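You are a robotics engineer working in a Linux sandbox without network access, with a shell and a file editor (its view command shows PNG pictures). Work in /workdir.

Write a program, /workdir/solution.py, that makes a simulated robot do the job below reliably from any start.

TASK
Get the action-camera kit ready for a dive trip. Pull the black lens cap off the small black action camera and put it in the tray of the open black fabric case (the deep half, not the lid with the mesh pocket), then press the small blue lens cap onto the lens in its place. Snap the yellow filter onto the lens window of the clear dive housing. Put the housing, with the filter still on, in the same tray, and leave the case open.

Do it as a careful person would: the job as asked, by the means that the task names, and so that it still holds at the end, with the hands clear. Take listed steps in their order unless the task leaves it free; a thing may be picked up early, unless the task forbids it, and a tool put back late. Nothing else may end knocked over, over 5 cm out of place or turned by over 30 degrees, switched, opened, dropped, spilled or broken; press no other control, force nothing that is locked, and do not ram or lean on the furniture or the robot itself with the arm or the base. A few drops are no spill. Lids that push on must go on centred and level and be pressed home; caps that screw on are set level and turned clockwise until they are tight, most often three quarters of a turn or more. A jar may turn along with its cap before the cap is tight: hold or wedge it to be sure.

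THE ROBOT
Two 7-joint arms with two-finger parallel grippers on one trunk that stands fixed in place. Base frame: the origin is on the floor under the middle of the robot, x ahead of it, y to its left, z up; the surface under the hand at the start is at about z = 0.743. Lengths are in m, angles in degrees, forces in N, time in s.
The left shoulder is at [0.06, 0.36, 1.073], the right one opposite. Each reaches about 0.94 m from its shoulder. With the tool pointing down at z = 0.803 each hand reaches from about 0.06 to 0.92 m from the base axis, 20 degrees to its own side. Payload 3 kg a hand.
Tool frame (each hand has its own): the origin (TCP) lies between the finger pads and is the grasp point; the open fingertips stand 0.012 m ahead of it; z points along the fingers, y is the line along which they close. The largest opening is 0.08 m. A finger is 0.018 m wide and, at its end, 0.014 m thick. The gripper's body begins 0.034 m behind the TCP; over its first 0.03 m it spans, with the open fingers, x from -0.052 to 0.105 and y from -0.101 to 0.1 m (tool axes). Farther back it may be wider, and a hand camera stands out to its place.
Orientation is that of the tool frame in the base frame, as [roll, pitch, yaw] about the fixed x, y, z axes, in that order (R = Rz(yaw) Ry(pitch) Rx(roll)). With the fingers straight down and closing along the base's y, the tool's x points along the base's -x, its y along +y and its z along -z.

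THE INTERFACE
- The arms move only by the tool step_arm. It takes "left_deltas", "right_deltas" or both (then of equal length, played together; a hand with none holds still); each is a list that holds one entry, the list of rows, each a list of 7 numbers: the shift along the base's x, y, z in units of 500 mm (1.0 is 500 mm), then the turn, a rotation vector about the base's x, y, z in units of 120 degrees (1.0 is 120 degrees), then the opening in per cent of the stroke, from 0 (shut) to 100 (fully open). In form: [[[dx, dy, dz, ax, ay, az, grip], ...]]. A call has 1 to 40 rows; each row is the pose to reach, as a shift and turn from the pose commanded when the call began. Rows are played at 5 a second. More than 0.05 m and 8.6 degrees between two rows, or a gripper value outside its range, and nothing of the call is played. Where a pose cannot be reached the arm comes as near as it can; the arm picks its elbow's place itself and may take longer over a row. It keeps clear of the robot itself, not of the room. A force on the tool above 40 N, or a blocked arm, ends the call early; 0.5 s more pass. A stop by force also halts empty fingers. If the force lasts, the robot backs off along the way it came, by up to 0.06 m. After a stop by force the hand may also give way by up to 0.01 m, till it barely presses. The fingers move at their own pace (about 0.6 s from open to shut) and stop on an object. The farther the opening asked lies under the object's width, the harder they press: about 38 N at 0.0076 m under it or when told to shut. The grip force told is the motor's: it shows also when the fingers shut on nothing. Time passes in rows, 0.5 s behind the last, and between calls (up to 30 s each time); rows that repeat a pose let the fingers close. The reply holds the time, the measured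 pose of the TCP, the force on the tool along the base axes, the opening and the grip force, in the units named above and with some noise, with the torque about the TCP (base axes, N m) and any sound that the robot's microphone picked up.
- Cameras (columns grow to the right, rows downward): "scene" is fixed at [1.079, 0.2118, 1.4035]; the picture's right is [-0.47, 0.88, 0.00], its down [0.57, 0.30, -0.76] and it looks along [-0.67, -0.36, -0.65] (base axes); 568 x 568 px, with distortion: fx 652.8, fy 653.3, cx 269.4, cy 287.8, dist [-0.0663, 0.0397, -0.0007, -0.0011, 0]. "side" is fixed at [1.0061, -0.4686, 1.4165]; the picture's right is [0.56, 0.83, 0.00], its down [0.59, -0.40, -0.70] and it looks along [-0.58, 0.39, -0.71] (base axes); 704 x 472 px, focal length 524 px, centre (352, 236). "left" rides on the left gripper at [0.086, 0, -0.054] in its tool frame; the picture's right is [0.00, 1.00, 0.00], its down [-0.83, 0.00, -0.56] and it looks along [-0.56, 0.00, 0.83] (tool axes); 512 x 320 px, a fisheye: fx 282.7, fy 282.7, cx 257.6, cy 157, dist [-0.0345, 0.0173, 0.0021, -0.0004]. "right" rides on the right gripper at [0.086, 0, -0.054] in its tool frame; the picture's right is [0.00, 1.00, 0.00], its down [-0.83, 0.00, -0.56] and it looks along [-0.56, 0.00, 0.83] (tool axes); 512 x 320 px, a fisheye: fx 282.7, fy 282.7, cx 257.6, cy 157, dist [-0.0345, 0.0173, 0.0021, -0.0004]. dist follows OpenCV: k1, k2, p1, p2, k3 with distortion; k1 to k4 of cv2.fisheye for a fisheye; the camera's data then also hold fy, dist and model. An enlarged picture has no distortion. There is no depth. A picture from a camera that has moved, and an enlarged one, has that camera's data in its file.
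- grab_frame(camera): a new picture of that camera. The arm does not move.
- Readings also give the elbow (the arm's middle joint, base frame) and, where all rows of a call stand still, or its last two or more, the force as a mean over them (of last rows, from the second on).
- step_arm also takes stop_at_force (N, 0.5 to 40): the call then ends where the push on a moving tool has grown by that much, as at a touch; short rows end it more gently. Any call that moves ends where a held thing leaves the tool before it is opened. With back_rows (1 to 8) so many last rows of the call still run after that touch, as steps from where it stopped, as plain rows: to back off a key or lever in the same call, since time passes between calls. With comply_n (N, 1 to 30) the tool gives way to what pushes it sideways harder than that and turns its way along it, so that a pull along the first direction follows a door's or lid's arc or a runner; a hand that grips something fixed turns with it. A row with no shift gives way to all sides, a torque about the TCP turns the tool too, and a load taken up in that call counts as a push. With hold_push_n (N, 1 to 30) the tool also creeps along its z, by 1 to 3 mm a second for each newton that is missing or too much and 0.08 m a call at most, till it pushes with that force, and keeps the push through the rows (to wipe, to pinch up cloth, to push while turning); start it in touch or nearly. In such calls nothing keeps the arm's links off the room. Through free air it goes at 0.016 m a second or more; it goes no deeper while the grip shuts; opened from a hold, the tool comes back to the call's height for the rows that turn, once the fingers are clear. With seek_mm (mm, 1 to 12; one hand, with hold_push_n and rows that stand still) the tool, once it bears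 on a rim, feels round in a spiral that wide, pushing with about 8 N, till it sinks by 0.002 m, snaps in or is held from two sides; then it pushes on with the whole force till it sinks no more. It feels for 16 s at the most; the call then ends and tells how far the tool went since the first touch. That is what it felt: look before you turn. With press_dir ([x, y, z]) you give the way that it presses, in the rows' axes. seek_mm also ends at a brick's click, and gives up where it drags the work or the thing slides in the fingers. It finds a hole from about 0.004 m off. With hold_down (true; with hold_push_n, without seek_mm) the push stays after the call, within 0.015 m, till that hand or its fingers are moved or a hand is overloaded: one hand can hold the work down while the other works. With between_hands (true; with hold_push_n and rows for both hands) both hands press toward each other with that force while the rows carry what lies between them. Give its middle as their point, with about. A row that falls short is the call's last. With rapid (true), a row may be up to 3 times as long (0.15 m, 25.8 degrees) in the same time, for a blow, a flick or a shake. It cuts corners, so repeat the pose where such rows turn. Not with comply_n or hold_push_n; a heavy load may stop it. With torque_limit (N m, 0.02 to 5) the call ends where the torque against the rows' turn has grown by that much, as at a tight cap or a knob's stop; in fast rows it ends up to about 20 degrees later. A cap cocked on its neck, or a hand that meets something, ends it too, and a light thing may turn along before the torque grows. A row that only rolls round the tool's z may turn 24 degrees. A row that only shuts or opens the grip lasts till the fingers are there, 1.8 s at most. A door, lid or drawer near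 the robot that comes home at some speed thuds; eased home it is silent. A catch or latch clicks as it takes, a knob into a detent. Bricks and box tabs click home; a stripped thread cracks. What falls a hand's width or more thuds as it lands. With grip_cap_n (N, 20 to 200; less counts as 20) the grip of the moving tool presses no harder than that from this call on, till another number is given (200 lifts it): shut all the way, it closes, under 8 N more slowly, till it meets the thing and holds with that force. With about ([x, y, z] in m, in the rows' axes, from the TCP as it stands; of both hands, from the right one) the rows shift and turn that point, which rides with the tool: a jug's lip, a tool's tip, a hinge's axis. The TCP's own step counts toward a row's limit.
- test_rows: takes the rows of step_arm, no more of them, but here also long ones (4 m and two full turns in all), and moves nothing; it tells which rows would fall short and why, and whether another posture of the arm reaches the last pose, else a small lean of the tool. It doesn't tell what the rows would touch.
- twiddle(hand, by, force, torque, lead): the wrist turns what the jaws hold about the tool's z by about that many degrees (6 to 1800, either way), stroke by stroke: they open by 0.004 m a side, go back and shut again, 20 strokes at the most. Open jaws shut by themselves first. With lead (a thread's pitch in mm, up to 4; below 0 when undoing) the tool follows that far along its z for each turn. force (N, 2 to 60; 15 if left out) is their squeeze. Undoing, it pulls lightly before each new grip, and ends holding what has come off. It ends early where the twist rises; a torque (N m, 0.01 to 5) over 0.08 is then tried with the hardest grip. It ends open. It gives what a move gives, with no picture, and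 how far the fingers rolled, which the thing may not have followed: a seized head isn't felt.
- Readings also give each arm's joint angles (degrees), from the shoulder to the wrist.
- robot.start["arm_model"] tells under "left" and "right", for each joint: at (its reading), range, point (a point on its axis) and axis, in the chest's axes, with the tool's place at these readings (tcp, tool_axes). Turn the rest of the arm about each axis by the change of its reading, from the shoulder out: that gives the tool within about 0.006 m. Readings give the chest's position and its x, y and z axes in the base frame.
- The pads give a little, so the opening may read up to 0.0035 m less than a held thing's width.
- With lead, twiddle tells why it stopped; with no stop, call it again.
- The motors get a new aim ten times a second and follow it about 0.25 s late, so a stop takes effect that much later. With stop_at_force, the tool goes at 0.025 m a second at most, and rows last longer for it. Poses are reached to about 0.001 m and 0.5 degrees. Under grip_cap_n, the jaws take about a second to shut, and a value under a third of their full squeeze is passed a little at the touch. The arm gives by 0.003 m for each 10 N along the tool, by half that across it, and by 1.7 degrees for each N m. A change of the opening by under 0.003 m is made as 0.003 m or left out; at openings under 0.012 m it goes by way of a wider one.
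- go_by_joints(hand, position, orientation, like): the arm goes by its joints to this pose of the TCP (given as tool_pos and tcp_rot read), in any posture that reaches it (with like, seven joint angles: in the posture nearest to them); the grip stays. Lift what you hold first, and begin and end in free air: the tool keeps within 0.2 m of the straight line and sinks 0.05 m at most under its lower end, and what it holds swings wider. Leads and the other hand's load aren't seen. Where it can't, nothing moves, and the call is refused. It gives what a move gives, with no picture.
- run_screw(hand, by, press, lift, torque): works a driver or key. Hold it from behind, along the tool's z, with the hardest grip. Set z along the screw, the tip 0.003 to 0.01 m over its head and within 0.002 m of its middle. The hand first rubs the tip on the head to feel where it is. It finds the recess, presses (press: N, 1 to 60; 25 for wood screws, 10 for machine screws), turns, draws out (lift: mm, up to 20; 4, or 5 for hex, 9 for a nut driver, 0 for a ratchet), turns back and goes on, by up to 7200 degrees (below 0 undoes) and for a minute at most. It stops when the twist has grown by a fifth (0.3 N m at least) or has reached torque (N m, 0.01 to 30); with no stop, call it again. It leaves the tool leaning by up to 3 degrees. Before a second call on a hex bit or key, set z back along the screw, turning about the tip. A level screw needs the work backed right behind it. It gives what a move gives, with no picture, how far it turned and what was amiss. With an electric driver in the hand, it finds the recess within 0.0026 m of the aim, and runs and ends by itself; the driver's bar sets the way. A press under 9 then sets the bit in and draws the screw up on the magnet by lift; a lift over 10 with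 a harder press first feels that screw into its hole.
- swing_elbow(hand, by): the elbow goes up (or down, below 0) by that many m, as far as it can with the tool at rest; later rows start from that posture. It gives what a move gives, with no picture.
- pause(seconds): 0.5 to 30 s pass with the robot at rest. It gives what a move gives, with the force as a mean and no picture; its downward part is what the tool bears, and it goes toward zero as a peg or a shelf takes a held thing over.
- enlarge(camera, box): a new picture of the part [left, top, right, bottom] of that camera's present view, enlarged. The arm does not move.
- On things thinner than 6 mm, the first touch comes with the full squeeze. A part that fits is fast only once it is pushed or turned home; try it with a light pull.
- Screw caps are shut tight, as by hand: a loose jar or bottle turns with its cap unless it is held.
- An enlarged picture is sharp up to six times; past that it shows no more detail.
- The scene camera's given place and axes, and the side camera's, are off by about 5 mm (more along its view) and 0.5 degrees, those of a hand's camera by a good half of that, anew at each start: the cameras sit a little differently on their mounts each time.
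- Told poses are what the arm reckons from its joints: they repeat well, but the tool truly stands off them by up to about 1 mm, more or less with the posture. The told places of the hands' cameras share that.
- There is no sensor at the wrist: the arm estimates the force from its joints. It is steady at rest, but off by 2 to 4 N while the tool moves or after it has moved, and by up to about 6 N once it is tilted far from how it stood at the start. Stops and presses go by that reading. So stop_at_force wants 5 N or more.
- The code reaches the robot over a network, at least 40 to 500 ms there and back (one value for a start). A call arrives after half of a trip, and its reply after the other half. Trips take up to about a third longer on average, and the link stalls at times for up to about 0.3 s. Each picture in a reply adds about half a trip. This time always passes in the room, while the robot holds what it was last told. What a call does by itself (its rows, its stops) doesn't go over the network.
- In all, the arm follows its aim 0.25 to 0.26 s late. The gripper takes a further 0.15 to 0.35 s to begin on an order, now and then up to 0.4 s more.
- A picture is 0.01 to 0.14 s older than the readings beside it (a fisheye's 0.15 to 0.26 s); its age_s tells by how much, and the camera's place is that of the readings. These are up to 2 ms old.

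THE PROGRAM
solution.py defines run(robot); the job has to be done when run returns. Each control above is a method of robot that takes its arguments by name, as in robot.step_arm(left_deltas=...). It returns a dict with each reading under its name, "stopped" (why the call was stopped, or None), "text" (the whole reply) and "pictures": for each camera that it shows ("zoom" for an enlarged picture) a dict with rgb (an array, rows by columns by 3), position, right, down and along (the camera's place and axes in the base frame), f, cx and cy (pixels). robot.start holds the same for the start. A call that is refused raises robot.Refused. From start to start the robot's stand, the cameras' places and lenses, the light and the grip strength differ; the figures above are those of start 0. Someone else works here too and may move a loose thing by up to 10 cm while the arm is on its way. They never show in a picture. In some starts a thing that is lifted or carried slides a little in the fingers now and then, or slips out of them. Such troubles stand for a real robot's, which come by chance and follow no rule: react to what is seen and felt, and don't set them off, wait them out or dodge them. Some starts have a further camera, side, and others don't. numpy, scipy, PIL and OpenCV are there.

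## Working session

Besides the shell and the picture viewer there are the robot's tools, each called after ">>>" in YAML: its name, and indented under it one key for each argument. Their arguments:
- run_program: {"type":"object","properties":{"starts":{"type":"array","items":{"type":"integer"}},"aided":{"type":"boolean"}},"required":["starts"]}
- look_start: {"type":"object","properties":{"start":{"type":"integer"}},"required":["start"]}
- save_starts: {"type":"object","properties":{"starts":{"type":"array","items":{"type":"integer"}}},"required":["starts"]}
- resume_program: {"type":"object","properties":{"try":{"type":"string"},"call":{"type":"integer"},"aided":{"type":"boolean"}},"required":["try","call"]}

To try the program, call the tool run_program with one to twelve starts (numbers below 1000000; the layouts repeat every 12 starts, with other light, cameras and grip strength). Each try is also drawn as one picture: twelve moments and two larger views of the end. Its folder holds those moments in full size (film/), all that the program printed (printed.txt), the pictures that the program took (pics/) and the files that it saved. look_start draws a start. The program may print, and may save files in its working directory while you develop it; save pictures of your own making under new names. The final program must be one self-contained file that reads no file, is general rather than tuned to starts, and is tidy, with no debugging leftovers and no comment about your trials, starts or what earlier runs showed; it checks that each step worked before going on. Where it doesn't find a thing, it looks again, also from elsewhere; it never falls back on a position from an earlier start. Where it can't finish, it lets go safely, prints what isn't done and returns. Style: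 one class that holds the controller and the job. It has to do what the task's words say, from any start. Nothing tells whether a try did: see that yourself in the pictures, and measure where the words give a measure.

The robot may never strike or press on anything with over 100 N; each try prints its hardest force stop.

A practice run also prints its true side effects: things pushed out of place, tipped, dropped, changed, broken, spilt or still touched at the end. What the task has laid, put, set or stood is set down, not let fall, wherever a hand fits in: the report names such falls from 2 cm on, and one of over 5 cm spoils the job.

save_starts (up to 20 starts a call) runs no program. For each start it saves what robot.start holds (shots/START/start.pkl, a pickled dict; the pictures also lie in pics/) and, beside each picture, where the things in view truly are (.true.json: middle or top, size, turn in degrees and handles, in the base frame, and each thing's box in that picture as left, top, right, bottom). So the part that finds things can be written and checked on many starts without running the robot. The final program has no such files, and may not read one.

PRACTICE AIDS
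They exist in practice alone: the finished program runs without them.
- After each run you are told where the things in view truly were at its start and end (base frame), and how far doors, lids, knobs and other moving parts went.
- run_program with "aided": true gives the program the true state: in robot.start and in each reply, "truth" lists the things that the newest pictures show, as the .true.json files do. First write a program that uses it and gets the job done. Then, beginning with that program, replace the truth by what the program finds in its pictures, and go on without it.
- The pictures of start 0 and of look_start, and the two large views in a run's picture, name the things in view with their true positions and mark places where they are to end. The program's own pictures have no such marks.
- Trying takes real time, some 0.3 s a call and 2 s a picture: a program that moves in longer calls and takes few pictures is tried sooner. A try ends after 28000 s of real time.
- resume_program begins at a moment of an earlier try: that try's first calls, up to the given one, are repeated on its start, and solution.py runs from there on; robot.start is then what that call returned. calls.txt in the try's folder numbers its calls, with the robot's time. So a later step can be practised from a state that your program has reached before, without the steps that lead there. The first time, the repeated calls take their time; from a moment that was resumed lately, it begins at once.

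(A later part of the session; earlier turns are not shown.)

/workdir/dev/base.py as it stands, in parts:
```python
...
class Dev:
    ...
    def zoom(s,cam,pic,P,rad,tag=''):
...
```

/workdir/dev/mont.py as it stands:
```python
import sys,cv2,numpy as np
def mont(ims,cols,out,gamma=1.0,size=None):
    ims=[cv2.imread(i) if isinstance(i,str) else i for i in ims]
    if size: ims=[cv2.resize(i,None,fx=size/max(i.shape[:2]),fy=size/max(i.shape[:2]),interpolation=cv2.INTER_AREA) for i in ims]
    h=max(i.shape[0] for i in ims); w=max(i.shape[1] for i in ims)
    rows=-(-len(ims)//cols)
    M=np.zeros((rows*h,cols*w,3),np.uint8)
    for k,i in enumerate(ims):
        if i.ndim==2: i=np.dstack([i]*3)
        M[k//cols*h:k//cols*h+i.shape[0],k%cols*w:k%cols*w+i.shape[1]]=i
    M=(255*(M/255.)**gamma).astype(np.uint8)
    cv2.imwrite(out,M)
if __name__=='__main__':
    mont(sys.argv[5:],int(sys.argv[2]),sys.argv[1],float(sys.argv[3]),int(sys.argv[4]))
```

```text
truly, at the end (base frame, m): action camera middle [0.641, -0.115, 0.749], turned -85.0 degrees; clear dive housing middle [0.752, 0.012, 0.76], turned -73.0 degrees; black storage case tray top [0.756, -0.014, 0.737], turned -73.0 degrees; parcel scale tare button middle [0.621, 0.624, 0.751], slid to -0.0 (shut 0.0, open 0.002); blue storage case zip middle [0.703, 0.374, 0.758], slid to 0.104 (shut 0.104, open 0.0); blue storage case lid middle [0.765, 0.43, 0.791], turned to -0.0 degrees (shut 0.0, open 180.0); blue storage case middle [0.765, 0.43, 0.75], turned -87.0 degrees; parcel scale middle [0.7, 0.689, 0.741], turned -83.0 degrees; magenta dive filter middle [0.844, -0.502, 0.737], turned -75.0 degrees; camera battery middle [0.83, -0.381, 0.737], turned -108.0 degrees; thumb screw middle [0.752, -0.267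, 0.739], turned -53.0 degrees; camera battery door middle [0.644, -0.15, 0.746], turned to 0.2 degrees (shut 0.0, open 90.0); camera battery middle [0.851, -0.313, 0.737], turned -69.0 degrees; camera power button middle [0.653, -0.135, 0.759], slid to -0.0 (shut 0.0, open 0.001); camera record button middle [0.619, -0.134, 0.744], slid to -0.0 (shut 0.0, open 0.001); mount thumb screw middle [0.678, -0.135, 0.748], turned to 0.0 degrees (shut 0.0, open 180.0)
truly, parts that move: housing latch turns from 0 (shut) to 80 (open) degrees: -0 at the start, -0 to -0 on the way, -0 at the end; housing thumb screw turns from 0 (shut) to 180 (open) degrees: 0 at the start, 0 to 0 on the way, 0 at the end; housing buckle turns from 0 (shut) to -50 (open) degrees: 0 at the start, 0 to 0 on the way, -0 at the end; housing record button slides from 0 (shut) to 3 (open) mm: -0 at the start, -0 to -0 on the way, -0 at the end; housing back door turns from 0 (shut) to 150 (open) degrees: -0 at the start, -0 to 0.1 on the way, -0 at the end; blue storage case zip slides from 104 (shut) to 0 (open) mm: 104 at the start, 104 to 104 on the way, 104 at the end; camera power button slides from 0 (shut) to 1 (open) mm: -0 at the start, -0 to -0 on the way, -0 at the end; camera record button slides from 0 (shut) to 1 (open) mm: -0 at the start, -0 to -0 on the way, -0 at the end

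start 107: the program ran to its end; ended at 468 s after 234 calls; force stops 0; side effects: none; picture: runs/033_start107/film.png
truly, at the start (base frame, m): action camera middle [0.698, -0.086, 0.76], turned -87.0 degrees; clear dive housing middle [0.646, 0.108, 0.766], turned -84.0 degrees; black storage case tray top [0.817, 0.011, 0.748], turned -74.0 degrees; yellow dive filter middle [0.629, 0.248, 0.748], turned -84.0 degrees; camera record button middle [0.675, -0.105, 0.756], slid to -0.0 (shut 0.0, open 0.001); camera battery door middle [0.7, -0.121, 0.757], turned to 0.2 degrees (shut 0.0, open 90.0); camera power button middle [0.709, -0.107, 0.771], slid to -0.0 (shut 0.0, open 0.001); housing latch middle [0.649, 0.151, 0.757], turned to -0.0 degrees (shut 0.0, open 80.0); housing thumb screw middle [0.614, 0.119, 0.759], turned to 0.0 degrees (shut 0.0, open 180.0); black lens cap middle [0.689, -0.071, 0.774], turned -87.0 degrees; mount thumb screw middle [0.735, -0.107, 0.76], turned to 0.0 degrees (shut 0.0, open 180.0); housing buckle middle [0.606, 0.093, 0.759], turned to 0.0 degrees (shut 0.0, open -50.0); tilting camera mount middle [0.731, -0.084, 0.76], turned -87.0 degrees; thumb screw middle [0.809, -0.242, 0.75], turned -54.0 degrees; housing record button middle [0.684, 0.129, 0.759], slid to -0.0 (shut 0.0, open 0.003); mount buckle middle [0.746, -0.085, 0.761], turned to 0.0 degrees (shut 0.0, open 50.0)
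truly, at the end (base frame, m): action camera middle [0.7, -0.089, 0.76], turned -86.0 degrees; clear dive housing middle [0.814, 0.037, 0.771], turned -74.0 degrees; black storage case tray top [0.817, 0.011, 0.748], turned -74.0 degrees; parcel scale tare button middle [0.69, 0.651, 0.762], slid to -0.0 (shut 0.0, open 0.002); blue storage case zip middle [0.768, 0.4, 0.77], slid to 0.104 (shut 0.104, open 0.0); blue storage case lid middle [0.831, 0.454, 0.803], turned to -0.0 degrees (shut 0.0, open 180.0); blue storage case middle [0.831, 0.454, 0.761], turned -88.0 degrees; parcel scale middle [0.77, 0.715, 0.752], turned -84.0 degrees; magenta dive filter middle [0.898, -0.478, 0.748], turned -76.0 degrees; camera battery middle [0.885, -0.357, 0.749], turned -109.0 degrees; thumb screw middle [0.809, -0.242, 0.75], turned -54.0 degrees
truly, parts that move: camera record button slides from 0 (shut) to 1 (open) mm: -0 at the start, -0 to -0 on the way, -0 at the end; camera battery door turns from 0 (shut) to 90 (open) degrees: 0.2 at the start, 0.2 to 0.2 on the way, 0.2 at the end; camera power button slides from 0 (shut) to 1 (open) mm: -0 at the start, -0 to -0 on the way, -0 at the end; housing latch turns from 0 (shut) to 80 (open) degrees: -0 at the start, -0 to -0 on the way, -0 at the end; housing thumb screw turns from 0 (shut) to 180 (open) degrees: 0 at the start, 0 to 0 on the way, 0 at the end; mount thumb screw turns from 0 (shut) to 180 (open) degrees: 0 at the start, 0 to 0 on the way, 0 at the end; housing buckle turns from 0 (shut) to -50 (open) degrees: 0 at the start, 0 to 0 on the way, 0 at the end; housing record button slides from 0 (shut) to 3 (open) mm: -0 at the start, -0 to -0 on the way, -0 at the end

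start 108: the program ran to its end; ended at 457 s after 253 calls; force stops 0; side effects: none; picture: runs/033_start108/film.png
truly, at the start (base frame, m): action camera middle [0.615, -0.221, 0.758], turned -95.0 degrees; clear dive housing middle [0.59, -0.021, 0.764], turned -92.0 degrees; black storage case tray top [0.746, -0.141, 0.746], turned -82.0 degrees; yellow dive filter middle [0.593, 0.119, 0.746], turned -92.0 degrees; blue storage case zip middle [0.753, 0.251, 0.767], slid to 0.104 (shut 0.104, open 0.0); battery door slide lock middle [0.622, -0.255, 0.767], slid to 0.0 (shut 0.0, open 0.005); camera power button middle [0.623, -0.243, 0.769], slid to -0.0 (shut 0.0, open 0.001); camera battery door middle [0.612, -0.255, 0.755], turned to 0.2 degrees (shut 0.0, open 90.0); thumb screw middle [0.703, -0.391, 0.748], turned -62.0 degrees; blue storage case lid middle [0.823, 0.296, 0.8], turned to -0.0 degrees (shut 0.0, open 180.0); camera record button middle [0.59, -0.236, 0.753], slid to -0.0 (shut 0.0, open 0.001); housing latch middle [0.6, 0.021, 0.754], turned to -0.0 degrees (shut 0.0, open 80.0); mount thumb screw middle [0.648, -0.247, 0.758], turned to 0.0 degrees (shut 0.0, open 180.0); black lens cap middle [0.608, -0.205, 0.772], turned -95.0 degrees; housing record button middle [0.631, -0.005, 0.757], slid to -0.0 (shut 0.0, open 0.003); tilting camera mount middle [0.647, -0.224, 0.757], turned -95.0 degrees
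truly, at the end (base frame, m): action camera middle [0.618, -0.225, 0.758], turned -94.0 degrees; clear dive housing middle [0.748, -0.116, 0.769], turned -82.0 degrees; black storage case tray top [0.746, -0.141, 0.746], turned -82.0 degrees; parcel scale tare button middle [0.71, 0.51, 0.76], slid to -0.0 (shut 0.0, open 0.002); thumb screw middle [0.703, -0.391, 0.748], turned -62.0 degrees; camera battery middle [0.763, -0.516, 0.746], turned -117.0 degrees; battery door slide lock middle [0.625, -0.259, 0.767], slid to -0.0 (shut 0.0, open 0.005); camera battery door middle [0.615, -0.259, 0.755], turned to 0.2 degrees (shut 0.0, open 90.0); camera power button middle [0.626, -0.246, 0.769], slid to -0.0 (shut 0.0, open 0.001); magenta dive filter middle [0.758, -0.637, 0.746], turned -84.0 degrees; camera battery middle [0.794, -0.451, 0.746], turned -78.0 degrees; camera record button middle [0.593, -0.24, 0.753], slid to -0.0 (shut 0.0, open 0.001); parcel scale middle [0.798, 0.562, 0.75], turned -92.0 degrees; mount thumb screw middle [0.651, -0.25, 0.758], turned to 0.0 degrees (shut 0.0, open 180.0); blue lens cap middle [0.61, -0.209, 0.772], turned -94.0 degrees; tilting camera mount middle [0.65, -0.227, 0.757], turned -94.0 degrees
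truly, parts that move: blue storage case zip slides from 104 (shut) to 0 (open) mm: 104 at the start, 104 to 104 on the way, 104 at the end; battery door slide lock slides from 0 (shut) to 5 (open) mm: 0 at the start, 0 to 0 on the way, -0 at the end; camera power button slides from 0 (shut) to 1 (open) mm: -0 at the start, -0 to -0 on the way, -0 at the end; camera battery door turns from 0 (shut) to 90 (open) degrees: 0.2 at the start, 0.2 to 0.2 on the way, 0.2 at the end; blue storage case lid turns from 0 (shut) to 180 (open) degrees: -0 at the start, -0 to -0 on the way, -0 at the end; camera record button slides from 0 (shut) to 1 (open) mm: -0 at the start, -0 to -0 on the way, -0 at the end; housing latch turns from 0 (shut) to 80 (open) degrees: -0 at the start, -0 to -0 on the way, -0 at the end; mount thumb screw turns from 0 (shut) to 180 (open) degrees: 0 at the start, 0 to 0 on the way, 0 at the end

start 109: the program ran to its end; ended at 440 s after 236 calls; force stops 0; side effects: none; picture: runs/033_start109/film.png
truly, at the start (base frame, m): action camera middle [0.62, -0.195, 0.758], turned -95.0 degrees; clear dive housing middle [0.596, 0.005, 0.763], turned -92.0 degrees; black storage case tray top [0.751, -0.116, 0.746], turned -82.0 degrees; yellow dive filter middle [0.6, 0.145, 0.746], turned -92.0 degrees; housing latch middle [0.605, 0.047, 0.754], turned to -0.0 degrees (shut 0.0, open 80.0); housing record button middle [0.637, 0.02, 0.757], slid to -0.0 (shut 0.0, open 0.003); housing thumb screw middle [0.566, 0.02, 0.757], turned to 0.0 degrees (shut 0.0, open 180.0); camera power button middle [0.627, -0.217, 0.768], slid to -0.0 (shut 0.0, open 0.001); black lens cap middle [0.612, -0.179, 0.772], turned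 -95.0 degrees; housing back door middle [0.604, 0.005, 0.743], turned to -0.0 degrees (shut 0.0, open 150.0); camera battery door middle [0.616, -0.229, 0.755], turned to 0.2 degrees (shut 0.0, open 90.0); camera record button middle [0.594, -0.21, 0.753], slid to -0.0 (shut 0.0, open 0.001); housing buckle middle [0.555, -0.004, 0.757], turned to 0.0 degrees (shut 0.0, open -50.0); blue storage case zip middle [0.76, 0.276, 0.767], slid to 0.104 (shut 0.104, open 0.0); mount thumb screw middle [0.653, -0.221, 0.757], turned to 0.0 degrees (shut 0.0, open 180.0); tilting camera mount middle [0.652, -0.198, 0.757], turned -95.0 degrees
truly, at the end (base frame, m): action camera middle [0.623, -0.199, 0.758], turned -94.0 degrees; clear dive housing middle [0.751, -0.09, 0.769], turned -82.0 degrees; black storage case tray top [0.751, -0.116, 0.746], turned -82.0 degrees; parcel scale tare button middle [0.719, 0.535, 0.76], slid to -0.0 (shut 0.0, open 0.002); thumb screw middle [0.707, -0.365, 0.748], turned -62.0 degrees; camera battery middle [0.765, -0.491, 0.746], turned -117.0 degrees; magenta dive filter middle [0.76, -0.612, 0.746], turned -84.0 degrees; camera battery middle [0.797, -0.427, 0.746], turned -78.0 degrees; camera battery door middle [0.62, -0.233, 0.755], turned to 0.2 degrees (shut 0.0, open 90.0); parcel scale middle [0.807, 0.587, 0.75], turned -92.0 degrees; camera power button middle [0.631, -0.22, 0.768], slid to -0.0 (shut 0.0, open 0.001); camera record button middle [0.598, -0.214, 0.753], slid to -0.0 (shut 0.0, open 0.001); mount thumb screw middle [0.656, -0.224, 0.757], turned to 0.0 degrees (shut 0.0, open 180.0); blue storage case zip middle [0.76, 0.276, 0.767], slid to 0.104 (shut 0.104, open 0.0); blue lens cap middle [0.616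, -0.183, 0.772], turned -95.0 degrees; blue storage case lid middle [0.83, 0.32, 0.8], turned to -0.0 degrees (shut 0.0, open 180.0)
truly, parts that move: housing latch turns from 0 (shut) to 80 (open) degrees: -0 at the start, -0 to -0 on the way, -0 at the end; housing record button slides from 0 (shut) to 3 (open) mm: -0 at the start, -0 to -0 on the way, -0 at the end; housing thumb screw turns from 0 (shut) to 180 (open) degrees: 0 at the start, 0 to 0 on the way, 0 at the end; camera power button slides from 0 (shut) to 1 (open) mm: -0 at the start, -0 to -0 on the way, -0 at the end; housing back door turns from 0 (shut) to 150 (open) degrees: -0 at the start, -0 to 0.1 on the way, -0 at the end; camera battery door turns from 0 (shut) to 90 (open) degrees: 0.2 at the start, 0.2 to 0.2 on the way, 0.2 at the end; camera record button slides from 0 (shut) to 1 (open) mm: -0 at the start, -0 to -0 on the way, -0 at the end; housing buckle turns from 0 (shut) to -50 (open) degrees: 0 at the start, 0 to 0 on the way, 0 at the end

start 110: the program ran to its end; ended at 416 s after 243 calls; force stops 0; side effects: none; picture: runs/033_start110/film.png
truly, at the start (base frame, m): action camera middle [0.661, -0.129, 0.752], turned -88.0 degrees; clear dive housing middle [0.612, 0.067, 0.757], turned -85.0 degrees; black storage case tray top [0.781, -0.034, 0.74], turned -75.0 degrees; yellow dive filter middle [0.598, 0.206, 0.74], turned -85.0 degrees; housing latch middle [0.616, 0.109, 0.748], turned to -0.0 degrees (shut 0.0, open 80.0); housing thumb screw middle [0.581, 0.078, 0.751], turned to 0.0 degrees (shut 0.0, open 180.0); housing record button middle [0.65, 0.087, 0.751], slid to -0.0 (shut 0.0, open 0.003); blue storage case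 zip middle [0.741, 0.356, 0.761], slid to 0.104 (shut 0.104, open 0.0); housing buckle middle [0.572, 0.053, 0.751], turned to 0.0 degrees (shut 0.0, open -50.0); housing back door middle [0.62, 0.068, 0.737], turned to -0.0 degrees (shut 0.0, open 150.0); camera power button middle [0.671, -0.149, 0.763], slid to -0.0 (shut 0.0, open 0.001); camera battery door middle [0.661, -0.163, 0.749], turned to 0.2 degrees (shut 0.0, open 90.0); camera record button middle [0.637, -0.147, 0.747], slid to -0.0 (shut 0.0, open 0.001); black lens cap middle [0.651, -0.114, 0.766], turned -88.0 degrees; mount thumb screw middle [0.696, -0.151, 0.751], turned to 0.0 degrees (shut 0.0, open 180.0); tilting camera mount middle [0.693, -0.128, 0.751], turned -88.0 degrees
truly, at the end (base frame, m): action camera middle [0.664, -0.131, 0.752], turned -88.0 degrees; clear dive housing middle [0.779, -0.008, 0.763], turned -75.0 degrees; black storage case tray top [0.781, -0.034, 0.74], turned -75.0 degrees; parcel scale tare button middle [0.668, 0.608, 0.754], slid to -0.0 (shut 0.0, open 0.002); blue storage case zip middle [0.741, 0.356, 0.761], slid to 0.104 (shut 0.104, open 0.0); blue storage case lid middle [0.805, 0.409, 0.794], turned to -0.0 degrees (shut 0.0, open 180.0); parcel scale middle [0.749, 0.671, 0.744], turned -85.0 degrees; blue storage case middle [0.805, 0.409, 0.753], turned -89.0 degrees; thumb screw middle [0.768, -0.287, 0.742], turned -55.0 degrees; magenta dive filter middle [0.851, -0.525, 0.74], turned -77.0 degrees; camera battery middle [0.842, -0.404, 0.74], turned -110.0 degrees; camera battery door middle [0.665, -0.165, 0.749], turned to 0.2 degrees (shut 0.0, open 90.0); camera power button middle [0.674, -0.152, 0.762], slid to -0.0 (shut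 0.0, open 0.001); camera record button middle [0.64, -0.149, 0.747], slid to -0.0 (shut 0.0, open 0.001); camera battery middle [0.865, -0.336, 0.74], turned -71.0 degrees; mount thumb screw middle [0.7, -0.153, 0.751], turned to 0.0 degrees (shut 0.0, open 180.0)
truly, parts that move: housing latch turns from 0 (shut) to 80 (open) degrees: -0 at the start, -0 to -0 on the way, -0 at the end; housing thumb screw turns from 0 (shut) to 180 (open) degrees: 0 at the start, 0 to 0 on the way, 0 at the end; housing record button slides from 0 (shut) to 3 (open) mm: -0 at the start, -0 to -0 on the way, -0 at the end; blue storage case zip slides from 104 (shut) to 0 (open) mm: 104 at the start, 104 to 104 on the way, 104 at the end; housing buckle turns from 0 (shut) to -50 (open) degrees: 0 at the start, 0 to 0 on the way, -0 at the end; housing back door turns from 0 (shut) to 150 (open) degrees: -0 at the start, -0 to 0.1 on the way, -0 at the end; camera power button slides from 0 (shut) to 1 (open) mm: -0 at the start, -0 to -0 on the way, -0 at the end; camera battery door turns from 0 (shut) to 90 (open) degrees: 0.2 at the start, 0.2 to 0.2 on the way, 0.2 at the end

start 111: the program ran to its end; ended at 413 s after 241 calls; force stops 0; side effects: none; picture: runs/033_start111/film.png
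truly, at the start (base frame, m): action camera middle [0.619, -0.254, 0.752], turned -97.0 degrees; clear dive housing middle [0.602, -0.053, 0.757], turned -94.0 degrees; black storage case tray top [0.753, -0.179, 0.74], turned -84.0 degrees; yellow dive filter middle [0.61, 0.087, 0.74], turned -94.0 degrees; battery door slide lock middle [0.624, -0.288, 0.761], slid to 0.0 (shut 0.0, open 0.005); camera record button middle [0.593, -0.268, 0.747], slid to -0.0 (shut 0.0, open 0.001); camera power button middle [0.626, -0.276, 0.762], slid to -0.0 (shut 0.0, open 0.001); camera battery door middle [0.614, -0.288, 0.749], turned to 0.2 degrees (shut 0.0, open 90.0); black lens cap middle [0.612, -0.238, 0.766], turned -97.0 degrees; blue storage case zip middle [0.775, 0.212, 0.761], slid to 0.104 (shut 0.104, open 0.0); housing latch middle [0.613, -0.012, 0.748], turned to -0.0 degrees (shut 0.0, open 80.0); mount thumb screw middle [0.651, -0.281, 0.751], turned to 0.0 degrees (shut 0.0, open 180.0); tilting camera mount middle [0.651, -0.258, 0.751], turned -97.0 degrees; housing thumb screw middle [0.573, -0.037, 0.751], turned to 0.0 degrees (shut 0.0, open 180.0); mount buckle middle [0.666, -0.261, 0.752], turned to 0.0 degrees (shut 0.0, open 50.0); housing record button middle [0.643, -0.039, 0.751], slid to -0.0 (shut 0.0, open 0.003)
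truly, at the end (base frame, m): action camera middle [0.622, -0.257, 0.752], turned -96.0 degrees; clear dive housing middle [0.754, -0.153, 0.763], turned -84.0 degrees; black storage case tray top [0.753, -0.179, 0.74], turned -84.0 degrees; thumb screw middle [0.7, -0.427, 0.742], turned -64.0 degrees; parcel scale tare button middle [0.743, 0.473, 0.754], slid to -0.0 (shut 0.0, open 0.002); battery door slide lock middle [0.627, -0.291, 0.761], slid to -0.0 (shut 0.0, open 0.005); camera battery door middle [0.618, -0.291, 0.749], turned to 0.2 degrees (shut 0.0, open 90.0); camera power button middle [0.629, -0.279, 0.762], slid to -0.0 (shut 0.0, open 0.001); camera battery middle [0.754, -0.554, 0.74], turned -119.0 degrees; camera record button middle [0.596, -0.271, 0.747], slid to -0.0 (shut 0.0, open 0.001); mount thumb screw middle [0.654, -0.284, 0.751], turned to 0.0 degrees (shut 0.0, open 180.0); blue lens cap middle [0.615, -0.241, 0.766], turned -97.0 degrees; camera battery middle [0.788, -0.491, 0.74], turned -80.0 degrees; tilting camera mount middle [0.654, -0.261, 0.751], turned -96.0 degrees; mount buckle middle [0.669, -0.264, 0.752], turned to 0.1 degrees (shut 0.0, open 50.0); fitted adhesive base middle [0.676, -0.263, 0.753], turned -99.0 degrees
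truly, parts that move: battery door slide lock slides from 0 (shut) to 5 (open) mm: 0 at the start, 0 to 0 on the way, -0 at the end; camera record button slides from 0 (shut) to 1 (open) mm: -0 at the start, -0 to -0 on the way, -0 at the end; camera power button slides from 0 (shut) to 1 (open) mm: -0 at the start, -0 to -0 on the way, -0 at the end; camera battery door turns from 0 (shut) to 90 (open) degrees: 0.2 at the start, 0.2 to 0.2 on the way, 0.2 at the end; blue storage case zip slides from 104 (shut) to 0 (open) mm: 104 at the start, 104 to 104 on the way, 104 at the end; housing latch turns from 0 (shut) to 80 (open) degrees: -0 at the start, -0 to -0 on the way, -0 at the end; mount thumb screw turns from 0 (shut) to 180 (open) degrees: 0 at the start, 0 to 0 on the way, 0 at the end; housing thumb screw turns from 0 (shut) to 180 (open) degrees: 0 at the start, 0 to 0 on the way, 0 at the end
```

```bash
cd /workdir && for d in runs/033_*; do echo "$d: [$(cat $d/printed.txt)]"; done; ls runs/033_start100; head -5 runs/033_start100/calls.txt; cat dev/end.py; python3 dev/end.py 033 300; python3 -c "
from PIL import Image; print(Image.open('dev/out/a.png').size)"
```

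```text
runs/033_start100: []
runs/033_start101: []
runs/033_start102: []
runs/033_start103: []
runs/033_start104: []
runs/033_start105: []
runs/033_start106: []
runs/033_start107: []
runs/033_start108: []
runs/033_start109: []
runs/033_start110: []
runs/033_start111: []
calls.txt
film
film.png
pics
printed.txt
solution.py
1 1.4 s step_arm
2 3.6 s step_arm
3 3.7 s enlarge
4 5.5 s step_arm
5 5.6 s enlarge
# last tray view and last blue-cap view of each start of a run, from the program's own pictures
import sys,glob,json,cv2,numpy as np; sys.path.insert(0,'/workdir/dev')
from mont import mont
top=[];bot=[]
for d in sorted(glob.glob(f'/workdir/runs/{sys.argv[1]}*'),key=lambda d:int(d.split('start')[-1])):
    fs=sorted(glob.glob(d+'/pics/*zoom.png'),key=lambda f:int(f.split('/')[-1].split('_')[0]))
    G=lambda f:(255*(cv2.imread(f)/255.)**.7).astype(np.uint8)
    a=G(fs[-1]); b=a*0
    for f in fs[::-1]:
        im=cv2.imread(f).astype(float)
        if (im[...,0]>1.5*im[...,2]+25).mean()>.04: b=G(f); break
    cv2.putText(a,d.split('start')[-1],(5,50),0,2,(0,255,255),3); top.append(a); bot.append(b)
mont(top+bot,len(top),'/workdir/dev/out/a.png',1,int(sys.argv[2]))
(3600, 600)
```

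```bash
cd /workdir && python3 - <<'E'
import cv2,numpy as np
a=cv2.imread('dev/out/a.png')
cv2.imwrite('dev/out/b.png',np.vstack([a[:,:1800],a[:,1800:]]))
E
grep -c "" runs/033_*/calls.txt | head -3; grep -v "step_arm$\|enlarge$" runs/033_start101/calls.txt | head -20
```

```text
runs/033_start100/calls.txt:260
runs/033_start101/calls.txt:289
runs/033_start102/calls.txt:225
52 105.6 s go_by_joints
113 210.3 s pause
114 211.4 s pause
139 246.6 s pause
140 247.7 s pause
```

View /workdir/dev/out/b.png

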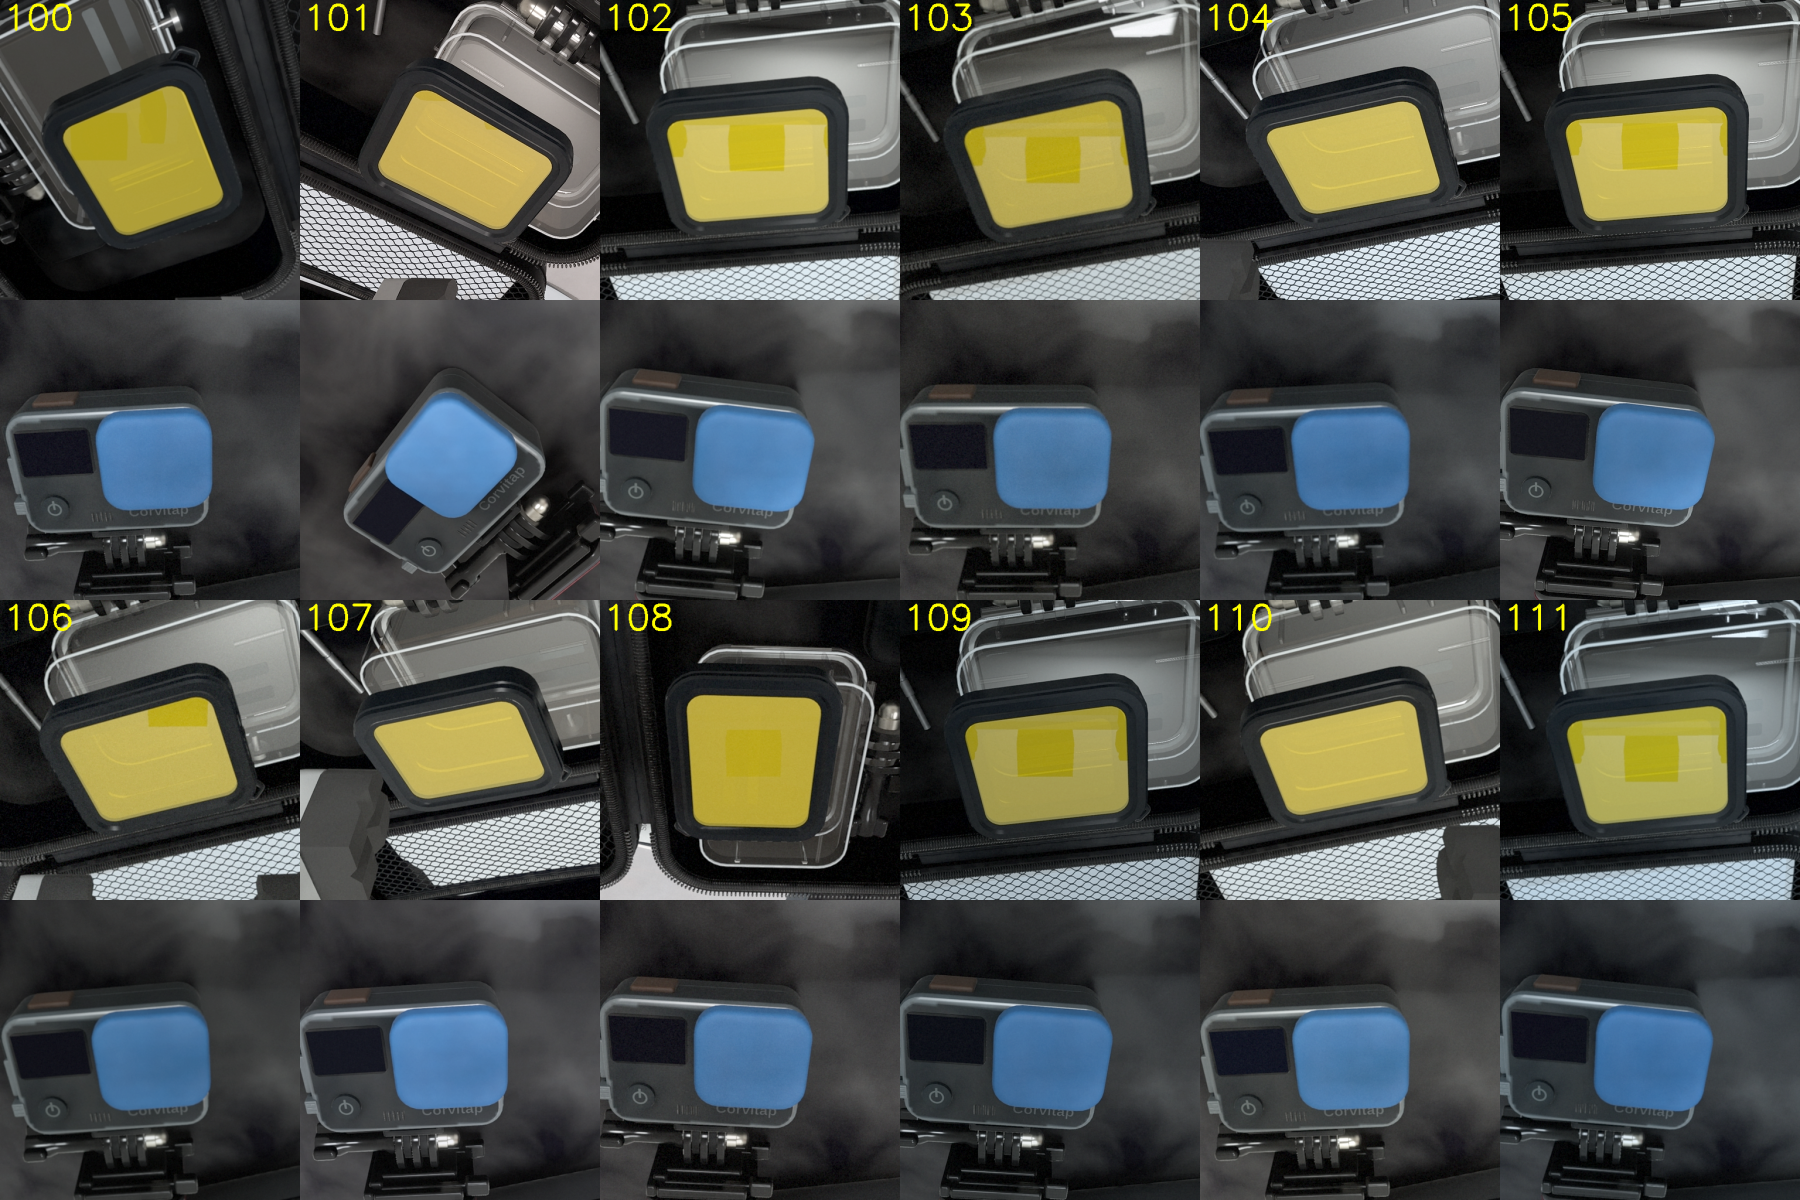

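```bash
cd /workdir && for d in runs/033_*; do echo "$d: $(grep pause $d/calls.txt | awk '{printf "%s ",$1}')"; done; python3 - <<'E'
import sys,glob,cv2,numpy as np; sys.path.insert(0,'/workdir/dev')
from mont import mont
ims=[]
for d in sorted(glob.glob('/workdir/runs/033*')):
    fs=sorted(glob.glob(d+'/pics/*zoom.png'),key=lambda f:int(f.split('/')[-1].split('_')[0]))
    a=(255*(cv2.imread(fs[-3])/255.)**.5).astype(np.uint8)
    cv2.putText(a,d.split('start')[-1],(5,50),0,2,(0,255,255),3); ims.append(a)
mont(ims,4,'/workdir/dev/out/c.png',1,420)
E
```

```text
runs/033_start100: 
runs/033_start101: 113 114 139 140 
runs/033_start102: 
runs/033_start103: 
runs/033_start104: 
runs/033_start105: 
runs/033_start106: 
runs/033_start107: 
runs/033_start108: 
runs/033_start109: 
runs/033_start110: 
runs/033_start111: 
```

View /workdir/dev/out/c.png

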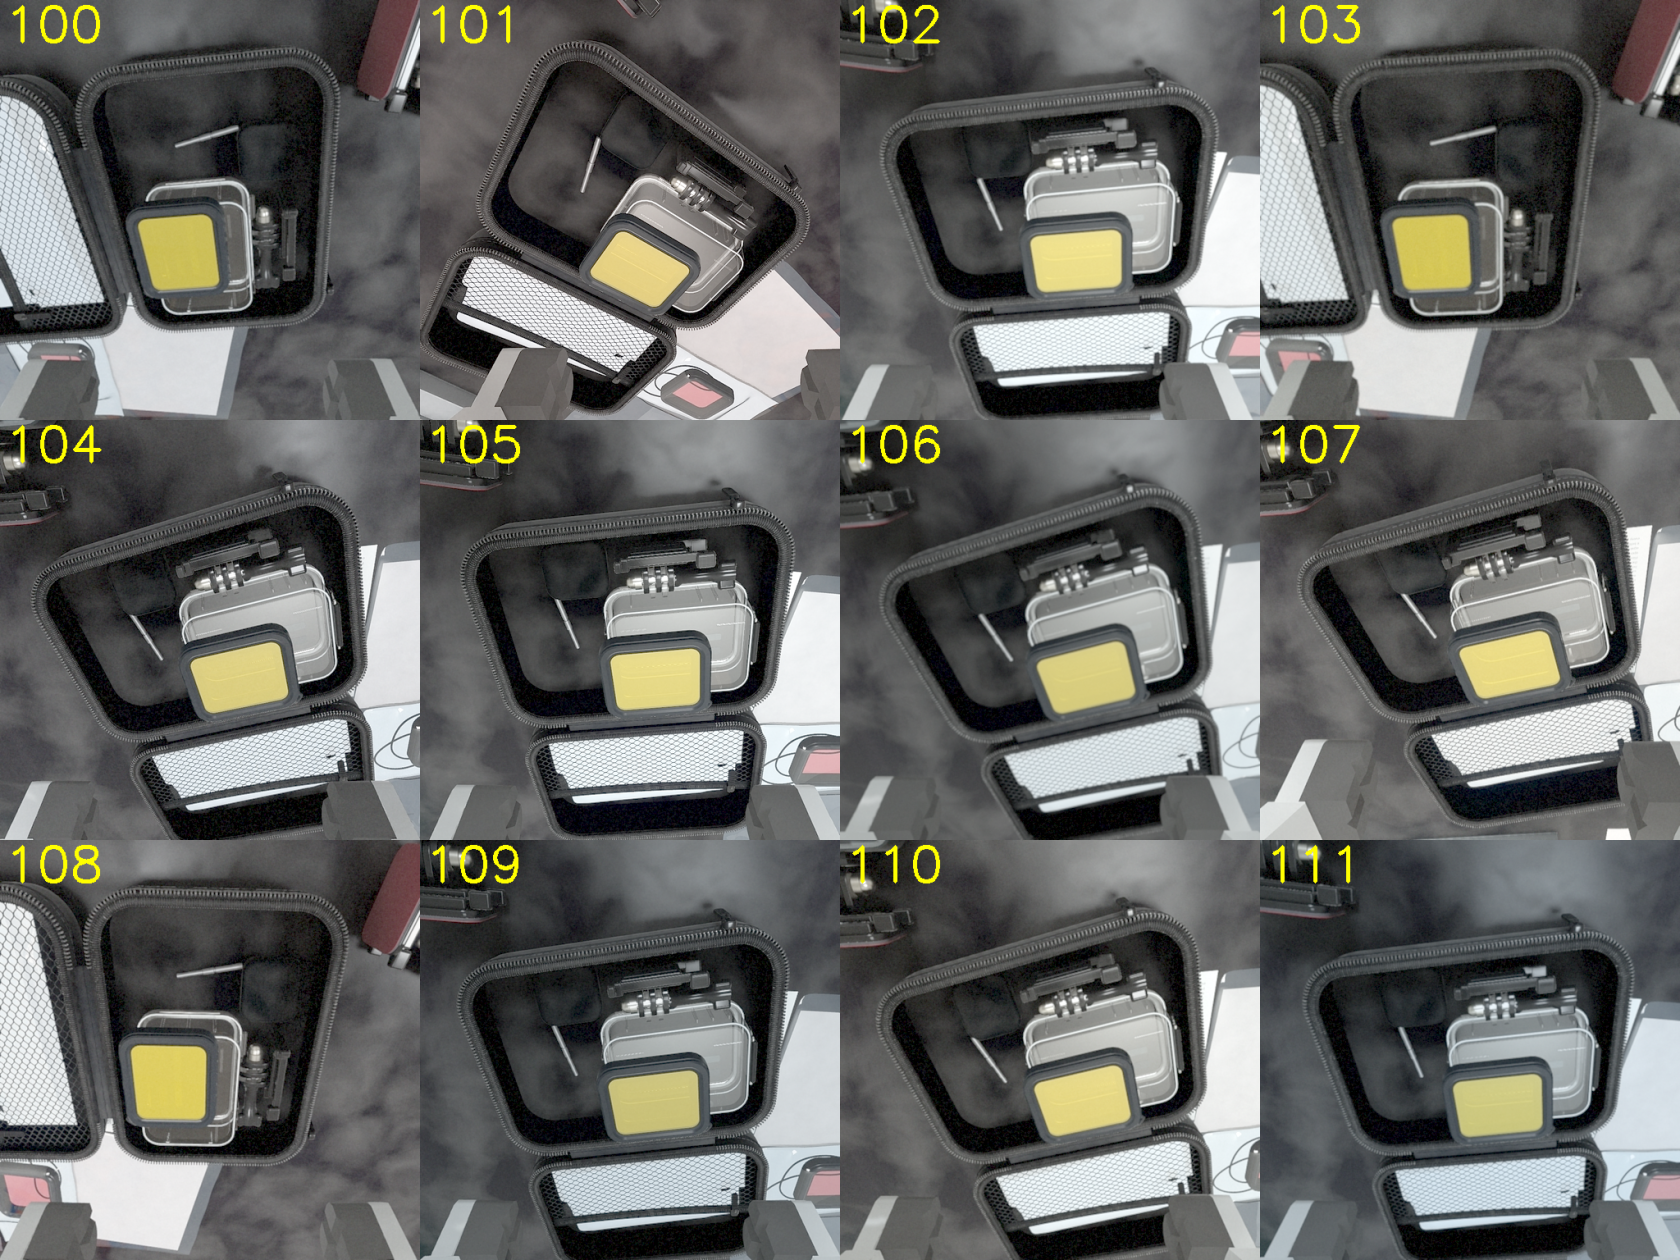

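```bash
cd /workdir; for d in runs/033_*; do echo "${d##*start}: $(ls $d/pics/*zoom.png | wc -l) pics: $(grep enlarge $d/calls.txt | awk '{printf "%s ",$1}')"; done; cat dev/mont.py; cat dev/debug.py
```

```text
100: 68 pics: 3 5 6 9 11 12 15 17 19 22 24 26 29 31 40 69 72 75 78 82 84 98 101 104 107 110 113 116 119 123 125 129 131 140 143 147 158 161 164 166 168 170 173 175 181 183 185 187 190 192 196 198 206 208 211 221 223 226 228 231 233 237 239 243 252 254 257 259 
101: 81 pics: 3 5 6 9 11 12 15 17 19 22 24 26 29 31 39 64 66 69 71 74 76 89 91 94 96 98 100 102 104 107 110 117 119 121 123 126 128 132 134 143 145 148 151 156 165 167 169 171 174 176 180 182 190 192 195 206 208 211 213 215 217 220 223 227 229 237 239 242 253 255 257 259 261 263 266 268 272 282 284 286 288 
102: 62 pics: 3 5 6 9 11 12 15 17 19 22 24 26 28 30 37 63 65 67 69 72 76 88 90 92 94 96 98 100 102 105 107 112 114 122 124 127 137 139 142 144 148 151 155 157 161 163 172 174 177 188 190 192 194 196 198 201 203 207 218 220 222 224 
103: 62 pics: 3 5 6 9 11 12 15 17 19 22 24 26 29 31 42 70 72 74 76 79 81 96 98 100 102 104 106 108 110 113 115 119 121 130 132 135 144 146 149 151 153 155 158 161 165 167 176 178 181 193 195 198 200 203 205 209 213 217 229 231 233 235 
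104: 62 pics: 3 5 6 9 11 12 15 17 19 22 24 26 29 31 39 65 68 71 74 79 82 96 99 102 104 108 111 114 116 119 122 126 128 138 140 143 154 156 160 163 166 169 173 175 179 181 192 195 199 211 214 217 220 223 226 230 234 238 248 251 254 257 
105: 62 pics: 3 5 6 9 11 12 15 17 19 22 24 26 29 31 38 65 68 71 74 78 81 95 98 101 104 107 110 113 116 120 122 126 128 138 141 145 157 160 163 165 169 172 176 179 183 185 195 198 202 214 217 220 223 226 229 233 235 239 251 254 257 260 
106: 73 pics: 3 5 6 9 11 12 15 17 19 22 24 26 29 31 43 67 69 71 73 76 78 90 92 94 96 98 100 102 104 106 108 110 112 114 116 118 120 122 124 126 129 131 135 137 146 148 151 161 163 167 170 173 176 180 182 186 188 197 200 204 216 219 222 224 228 231 235 242 246 255 257 261 264 
107: 62 pics: 3 5 6 9 11 12 15 17 19 22 24 26 28 30 39 65 68 71 74 78 81 95 98 101 103 107 110 113 115 118 120 124 126 134 136 139 150 152 155 157 159 161 164 168 172 174 183 185 188 199 201 203 205 207 209 212 214 218 227 229 231 233 
108: 67 pics: 3 5 6 9 11 12 15 17 19 22 24 26 28 30 40 68 70 72 74 77 79 92 94 96 98 100 102 104 106 109 111 116 118 126 128 131 142 144 147 149 152 154 158 160 164 169 171 174 180 184 186 197 199 202 214 216 218 220 222 224 227 232 236 246 248 250 252 
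109: 62 pics: 3 5 6 9 11 12 15 17 19 22 24 26 28 30 39 66 68 70 72 75 77 89 91 93 95 97 99 101 103 106 108 112 114 122 124 127 141 143 147 150 153 155 160 164 168 170 180 182 185 196 198 200 202 204 206 209 212 216 228 230 232 234 
110: 62 pics: 3 5 6 9 11 12 15 17 19 22 24 26 29 31 38 72 74 76 78 81 83 95 97 99 101 103 105 107 109 112 114 118 120 129 131 134 143 145 149 152 155 158 162 164 168 170 179 182 186 199 202 205 207 211 214 218 222 226 235 237 239 241 
111: 62 pics: 3 5 6 9 11 12 15 17 19 22 24 26 29 31 42 69 71 73 75 78 80 92 94 96 98 100 102 104 106 109 112 116 118 127 129 132 148 150 154 157 160 162 166 168 172 174 183 185 188 199 201 203 205 207 209 212 218 222 234 236 238 240 
import sys,cv2,numpy as np
def mont(ims,cols,out,gamma=1.0,size=None):
    ims=[cv2.imread(i) if isinstance(i,str) else i for i in ims]
    if size: ims=[cv2.resize(i,None,fx=size/max(i.shape[:2]),fy=size/max(i.shape[:2]),interpolation=cv2.INTER_AREA) for i in ims]
    h=max(i.shape[0] for i in ims); w=max(i.shape[1] for i in ims)
    rows=-(-len(ims)//cols)
    M=np.zeros((rows*h,cols*w,3),np.uint8)
    for k,i in enumerate(ims):
        if i.ndim==2: i=np.dstack([i]*3)
        M[k//cols*h:k//cols*h+i.shape[0],k%cols*w:k%cols*w+i.shape[1]]=i
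    M=(255*(M/255.)**gamma).astype(np.uint8)
    cv2.imwrite(out,M)
if __name__=='__main__':
    mont(sys.argv[5:],int(sys.argv[2]),sys.argv[1],float(sys.argv[3]),int(sys.argv[4]))


# ---- debug wrapper
import pickle, traceback, time
np.set_printoptions(suppress=True, precision=2, linewidth=200)
_depth = [0]; _n = [0]; _calls = [0]; _quiet = [0]
def log(*a):
    with open('log.txt', 'a') as f: print('  ' * _depth[0] + ' '.join(str(x) for x in a), file=f)
def _p(T):
    if T is None: return 'None'
    return '(%.2f %.2f %.2f | h%.2f t%.2f,%.2f)' % (*T[:3, 3], heading(T), *np.degrees(np.arcsin(T[2, :2].clip(-1, 1))))
def _s(x):
    if isinstance(x, np.ndarray) and x.shape == (4, 4): return _p(x)
    if isinstance(x, SimpleNamespace): return 'ns(' + ','.join(f'{k}={_s(v)}' for k, v in vars(x).items() if k in ('name', 'hand', 'grasp', 'goal', 'cost', 'id')) + ')'
    if isinstance(x, (list, tuple)): return '[' + ','.join(_s(v) for v in x[:6]) + ']'
    if callable(x): return getattr(x, '__name__', 'fn')
    return str(x)[:70]
def _name(m):
    return next((k for k, v in list(THINGS.items()) + list(globals().items()) if v is m), 'model')
def _wrap(name):
    fn = getattr(DiveKit, name)
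    def w(self, *a, **k):
        log('>', name, *[_s(x) for x in a]); _depth[0] += 1
        try: r = fn(self, *a, **k)
        except Exception as e:
            log('!!', type(e).__name__, e); raise
        finally: _depth[0] -= 1
        if r is not None: log('<', name, _s(r))
        if name == 'survey': log('table', self.table, {k: _p(v) for k, v in self.at.items()})
        if name == 'calibrate': log('mount', untwist(inverse(CAMERA_MOUNT) @ self.mount[a[0]]))
        return r
    w.__name__ = name
    setattr(DiveKit, name, w)
for _k, _v in list(vars(DiveKit).items()):
    if callable(_v) and _k not in ('__init__', 'tool', 'width', 'force', 'play', 'jaws', 'nudge', 'glide', 'move', 'travel', 'park', 'make_way', 'enlarge', 'photograph', 'look', 'overview', 'tightness', 'spot', 'splay', 'feels', 'is_hidden', 'read', 'swing_to', 'run', 'listen', 'follow', 'carried', 'sightings', 'complete', 'let_go', 'confirm', 'confirm_held'): _wrap(_k)
_play = DiveKit.play
def play(self, hand, steps, **o):
    _calls[0] += 1; r = _play(self, hand, steps, **o); R = self.readings
    extra = [l for l in R['text'].split('\n') if l.strip() and not l.startswith(('t:', 'left_', 'right_', 'chest', 'left joints', 'right joints'))]
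    log(f'#{_calls[0]} t{R["t"]:.0f}', hand[0], np.asarray(steps[-1]).round(1), *(o.keys()), '->', _p(self.tool(hand)), 'F', R[hand + '_force'], 'w%.1f/%.0f' % (self.width(hand), self.opening[hand]), 'g', R[hand + '_finger_force'], R['stopped'] or '', *[e[:160] for e in extra if 'mean' not in e and 'so far' not in e and 'stopped in' not in e])
    with open('joints.txt', 'a') as f: print(_calls[0], hand[0], *self.tool(hand)[:3, 3].round().astype(int), round(heading(self.tool(hand))), *np.round(R[hand + '_joint angles']).astype(int), file=f)
    return r
DiveKit.play = play
class _R:
    def __init__(s, r, k): s.r = r; s.k = k
    def __getattr__(s, n): return getattr(s.r, n)
    def go_by_joints(s, hand, **o):
        _calls[0] += 1; j = s.k.readings[hand + '_joint angles']
        try: R = s.r.go_by_joints(hand=hand, **o)
        except Exception as e:
            log('NOTE refused', np.round(j).astype(int)); raise
        log(f'#{_calls[0]} t{R["t"]:.0f} swing', hand[0], np.round(j).astype(int), np.round(R[hand + '_joint angles']).astype(int), 'F', R[hand + '_force'], R['stopped'] or '')
        return R
_init = DiveKit.__init__
def init(self, robot): _init(self, _R(robot, self))
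DiveKit.__init__ = init
_enl = DiveKit.enlarge
def enl(self, *a):
    _calls[0] += 1; return _enl(self, *a)
DiveKit.enlarge = enl
_photo = DiveKit.photograph
def photo(self, hand, *a, **k):
    v = _photo(self, hand, *a, **k); v.id = _n[0]; _n[0] += 1
    pickle.dump(dict(png=cv2.imencode('.png', _raw[0]['rgb'])[1], f=v.f, cx=v.centre[0], cy=v.centre[1], pose=v.pose, tool=v.tool, width=self.width(hand), at=dict(self.at), table=self.table, hand=hand, held=self.held), open(f'v{v.id:03d}.pkl', 'wb'))
    log(f'#{_calls[0]} view', v.id, hand)
    return v
DiveKit.photograph = photo
_raw = [None]; _mv = make_view
def make_view(picture, pose):
    _raw[0] = picture; return _mv(picture, pose)
_fit, _detect = fit, detect
def fit(m, views, guess, *a, **k):
    p = _fit(m, views, guess, *a, **k)
    if not _quiet[0] and hasattr(views[0], 'id'): log('fit', _name(m), [v.id for v in views], _p(p), 'd', untwist(inverse(guess) @ p), 'agree', [round(agreement(m, [v], p), 2) for v in views])
    return p
def detect(m, views, *a, **k):
    _quiet[0] += 1; t = time.process_time(); p = _detect(m, views, *a, **k); _quiet[0] -= 1
    log('detect', _name(m), [v.id for v in views], _p(p), '' if p is None else [round(agreement(m, [v], p), 2) for v in views], '%.1fs' % (time.process_time() - t))
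    return p
_best, _support = best_pose, support
def best_pose(m, views, *a):
    _quiet[0] += 1; p = _best(m, views, *a); log('best', _name(m), [v.id for v in views], _p(p), '' if p is None else 'lean %.0f sup %.2f' % (lean(p), _support(m, views, p))); _quiet[0] -= 1
    return p
def support(m, views, p):
    _quiet[0] += 1; r = _support(m, views, p); _quiet[0] -= 1
    if not _quiet[0]: log('support %.2f' % r)
    return r
_conf = DiveKit.confirm
def conf(self, name, view):
    _quiet[0] += 1; b = self.at[name]; r = _conf(self, name, view); _quiet[0] -= 1
    log('confirm', name, view.id, r, _p(self.at[name]), 'd', untwist(inverse(b) @ self.at[name]).round(1), 'agree %.2f' % agreement(THINGS[name], [view], self.at[name]))
    return r
DiveKit.confirm = conf
_agreement = agreement
def agreement(m, *a, **k):
    r = _agreement(m, *a, **k)
    return r
def run(robot):
    try: DiveKit(robot).run()
    except Exception:
        log(traceback.format_exc()); print(traceback.format_exc()[-400:])
```

```bash
cd /workdir && python3 - <<'E'
import sys,glob,cv2,numpy as np; sys.path.insert(0,'/workdir/dev')
from mont import mont
sel={100:[173,175,181,183,185,187,190,192,196,198],101:[107,110,117,119,121,123,132,134,143,145,148,151,156,165,167,169,171,180,182,190],106:[98,100,102,104,106,108,110,112,114,116,118,120,122,124,126,129,131,135,137,146],108:[158,160,164,169,171,174,180,184,186,197]}
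ims=[]
for s,cs in sel.items():
    d=f'/workdir/runs/033_start{s}'
    fs=sorted(glob.glob(d+'/pics/*zoom.png'),key=lambda f:int(f.split('/')[-1].split('_')[0]))
    calls=[int(l.split()[0]) for l in open(d+'/calls.txt') if 'enlarge' in l]
    for c in cs:
        a=(255*(cv2.imread(fs[calls.index(c)])/255.)**.6).astype(np.uint8)
        cv2.putText(a,f'{s}:{c}',(5,60),0,2.2,(0,255,255),4); ims.append(a)
mont(ims,10,'/workdir/dev/out/c.png',1,190)
E
```

```text
(no output)
```

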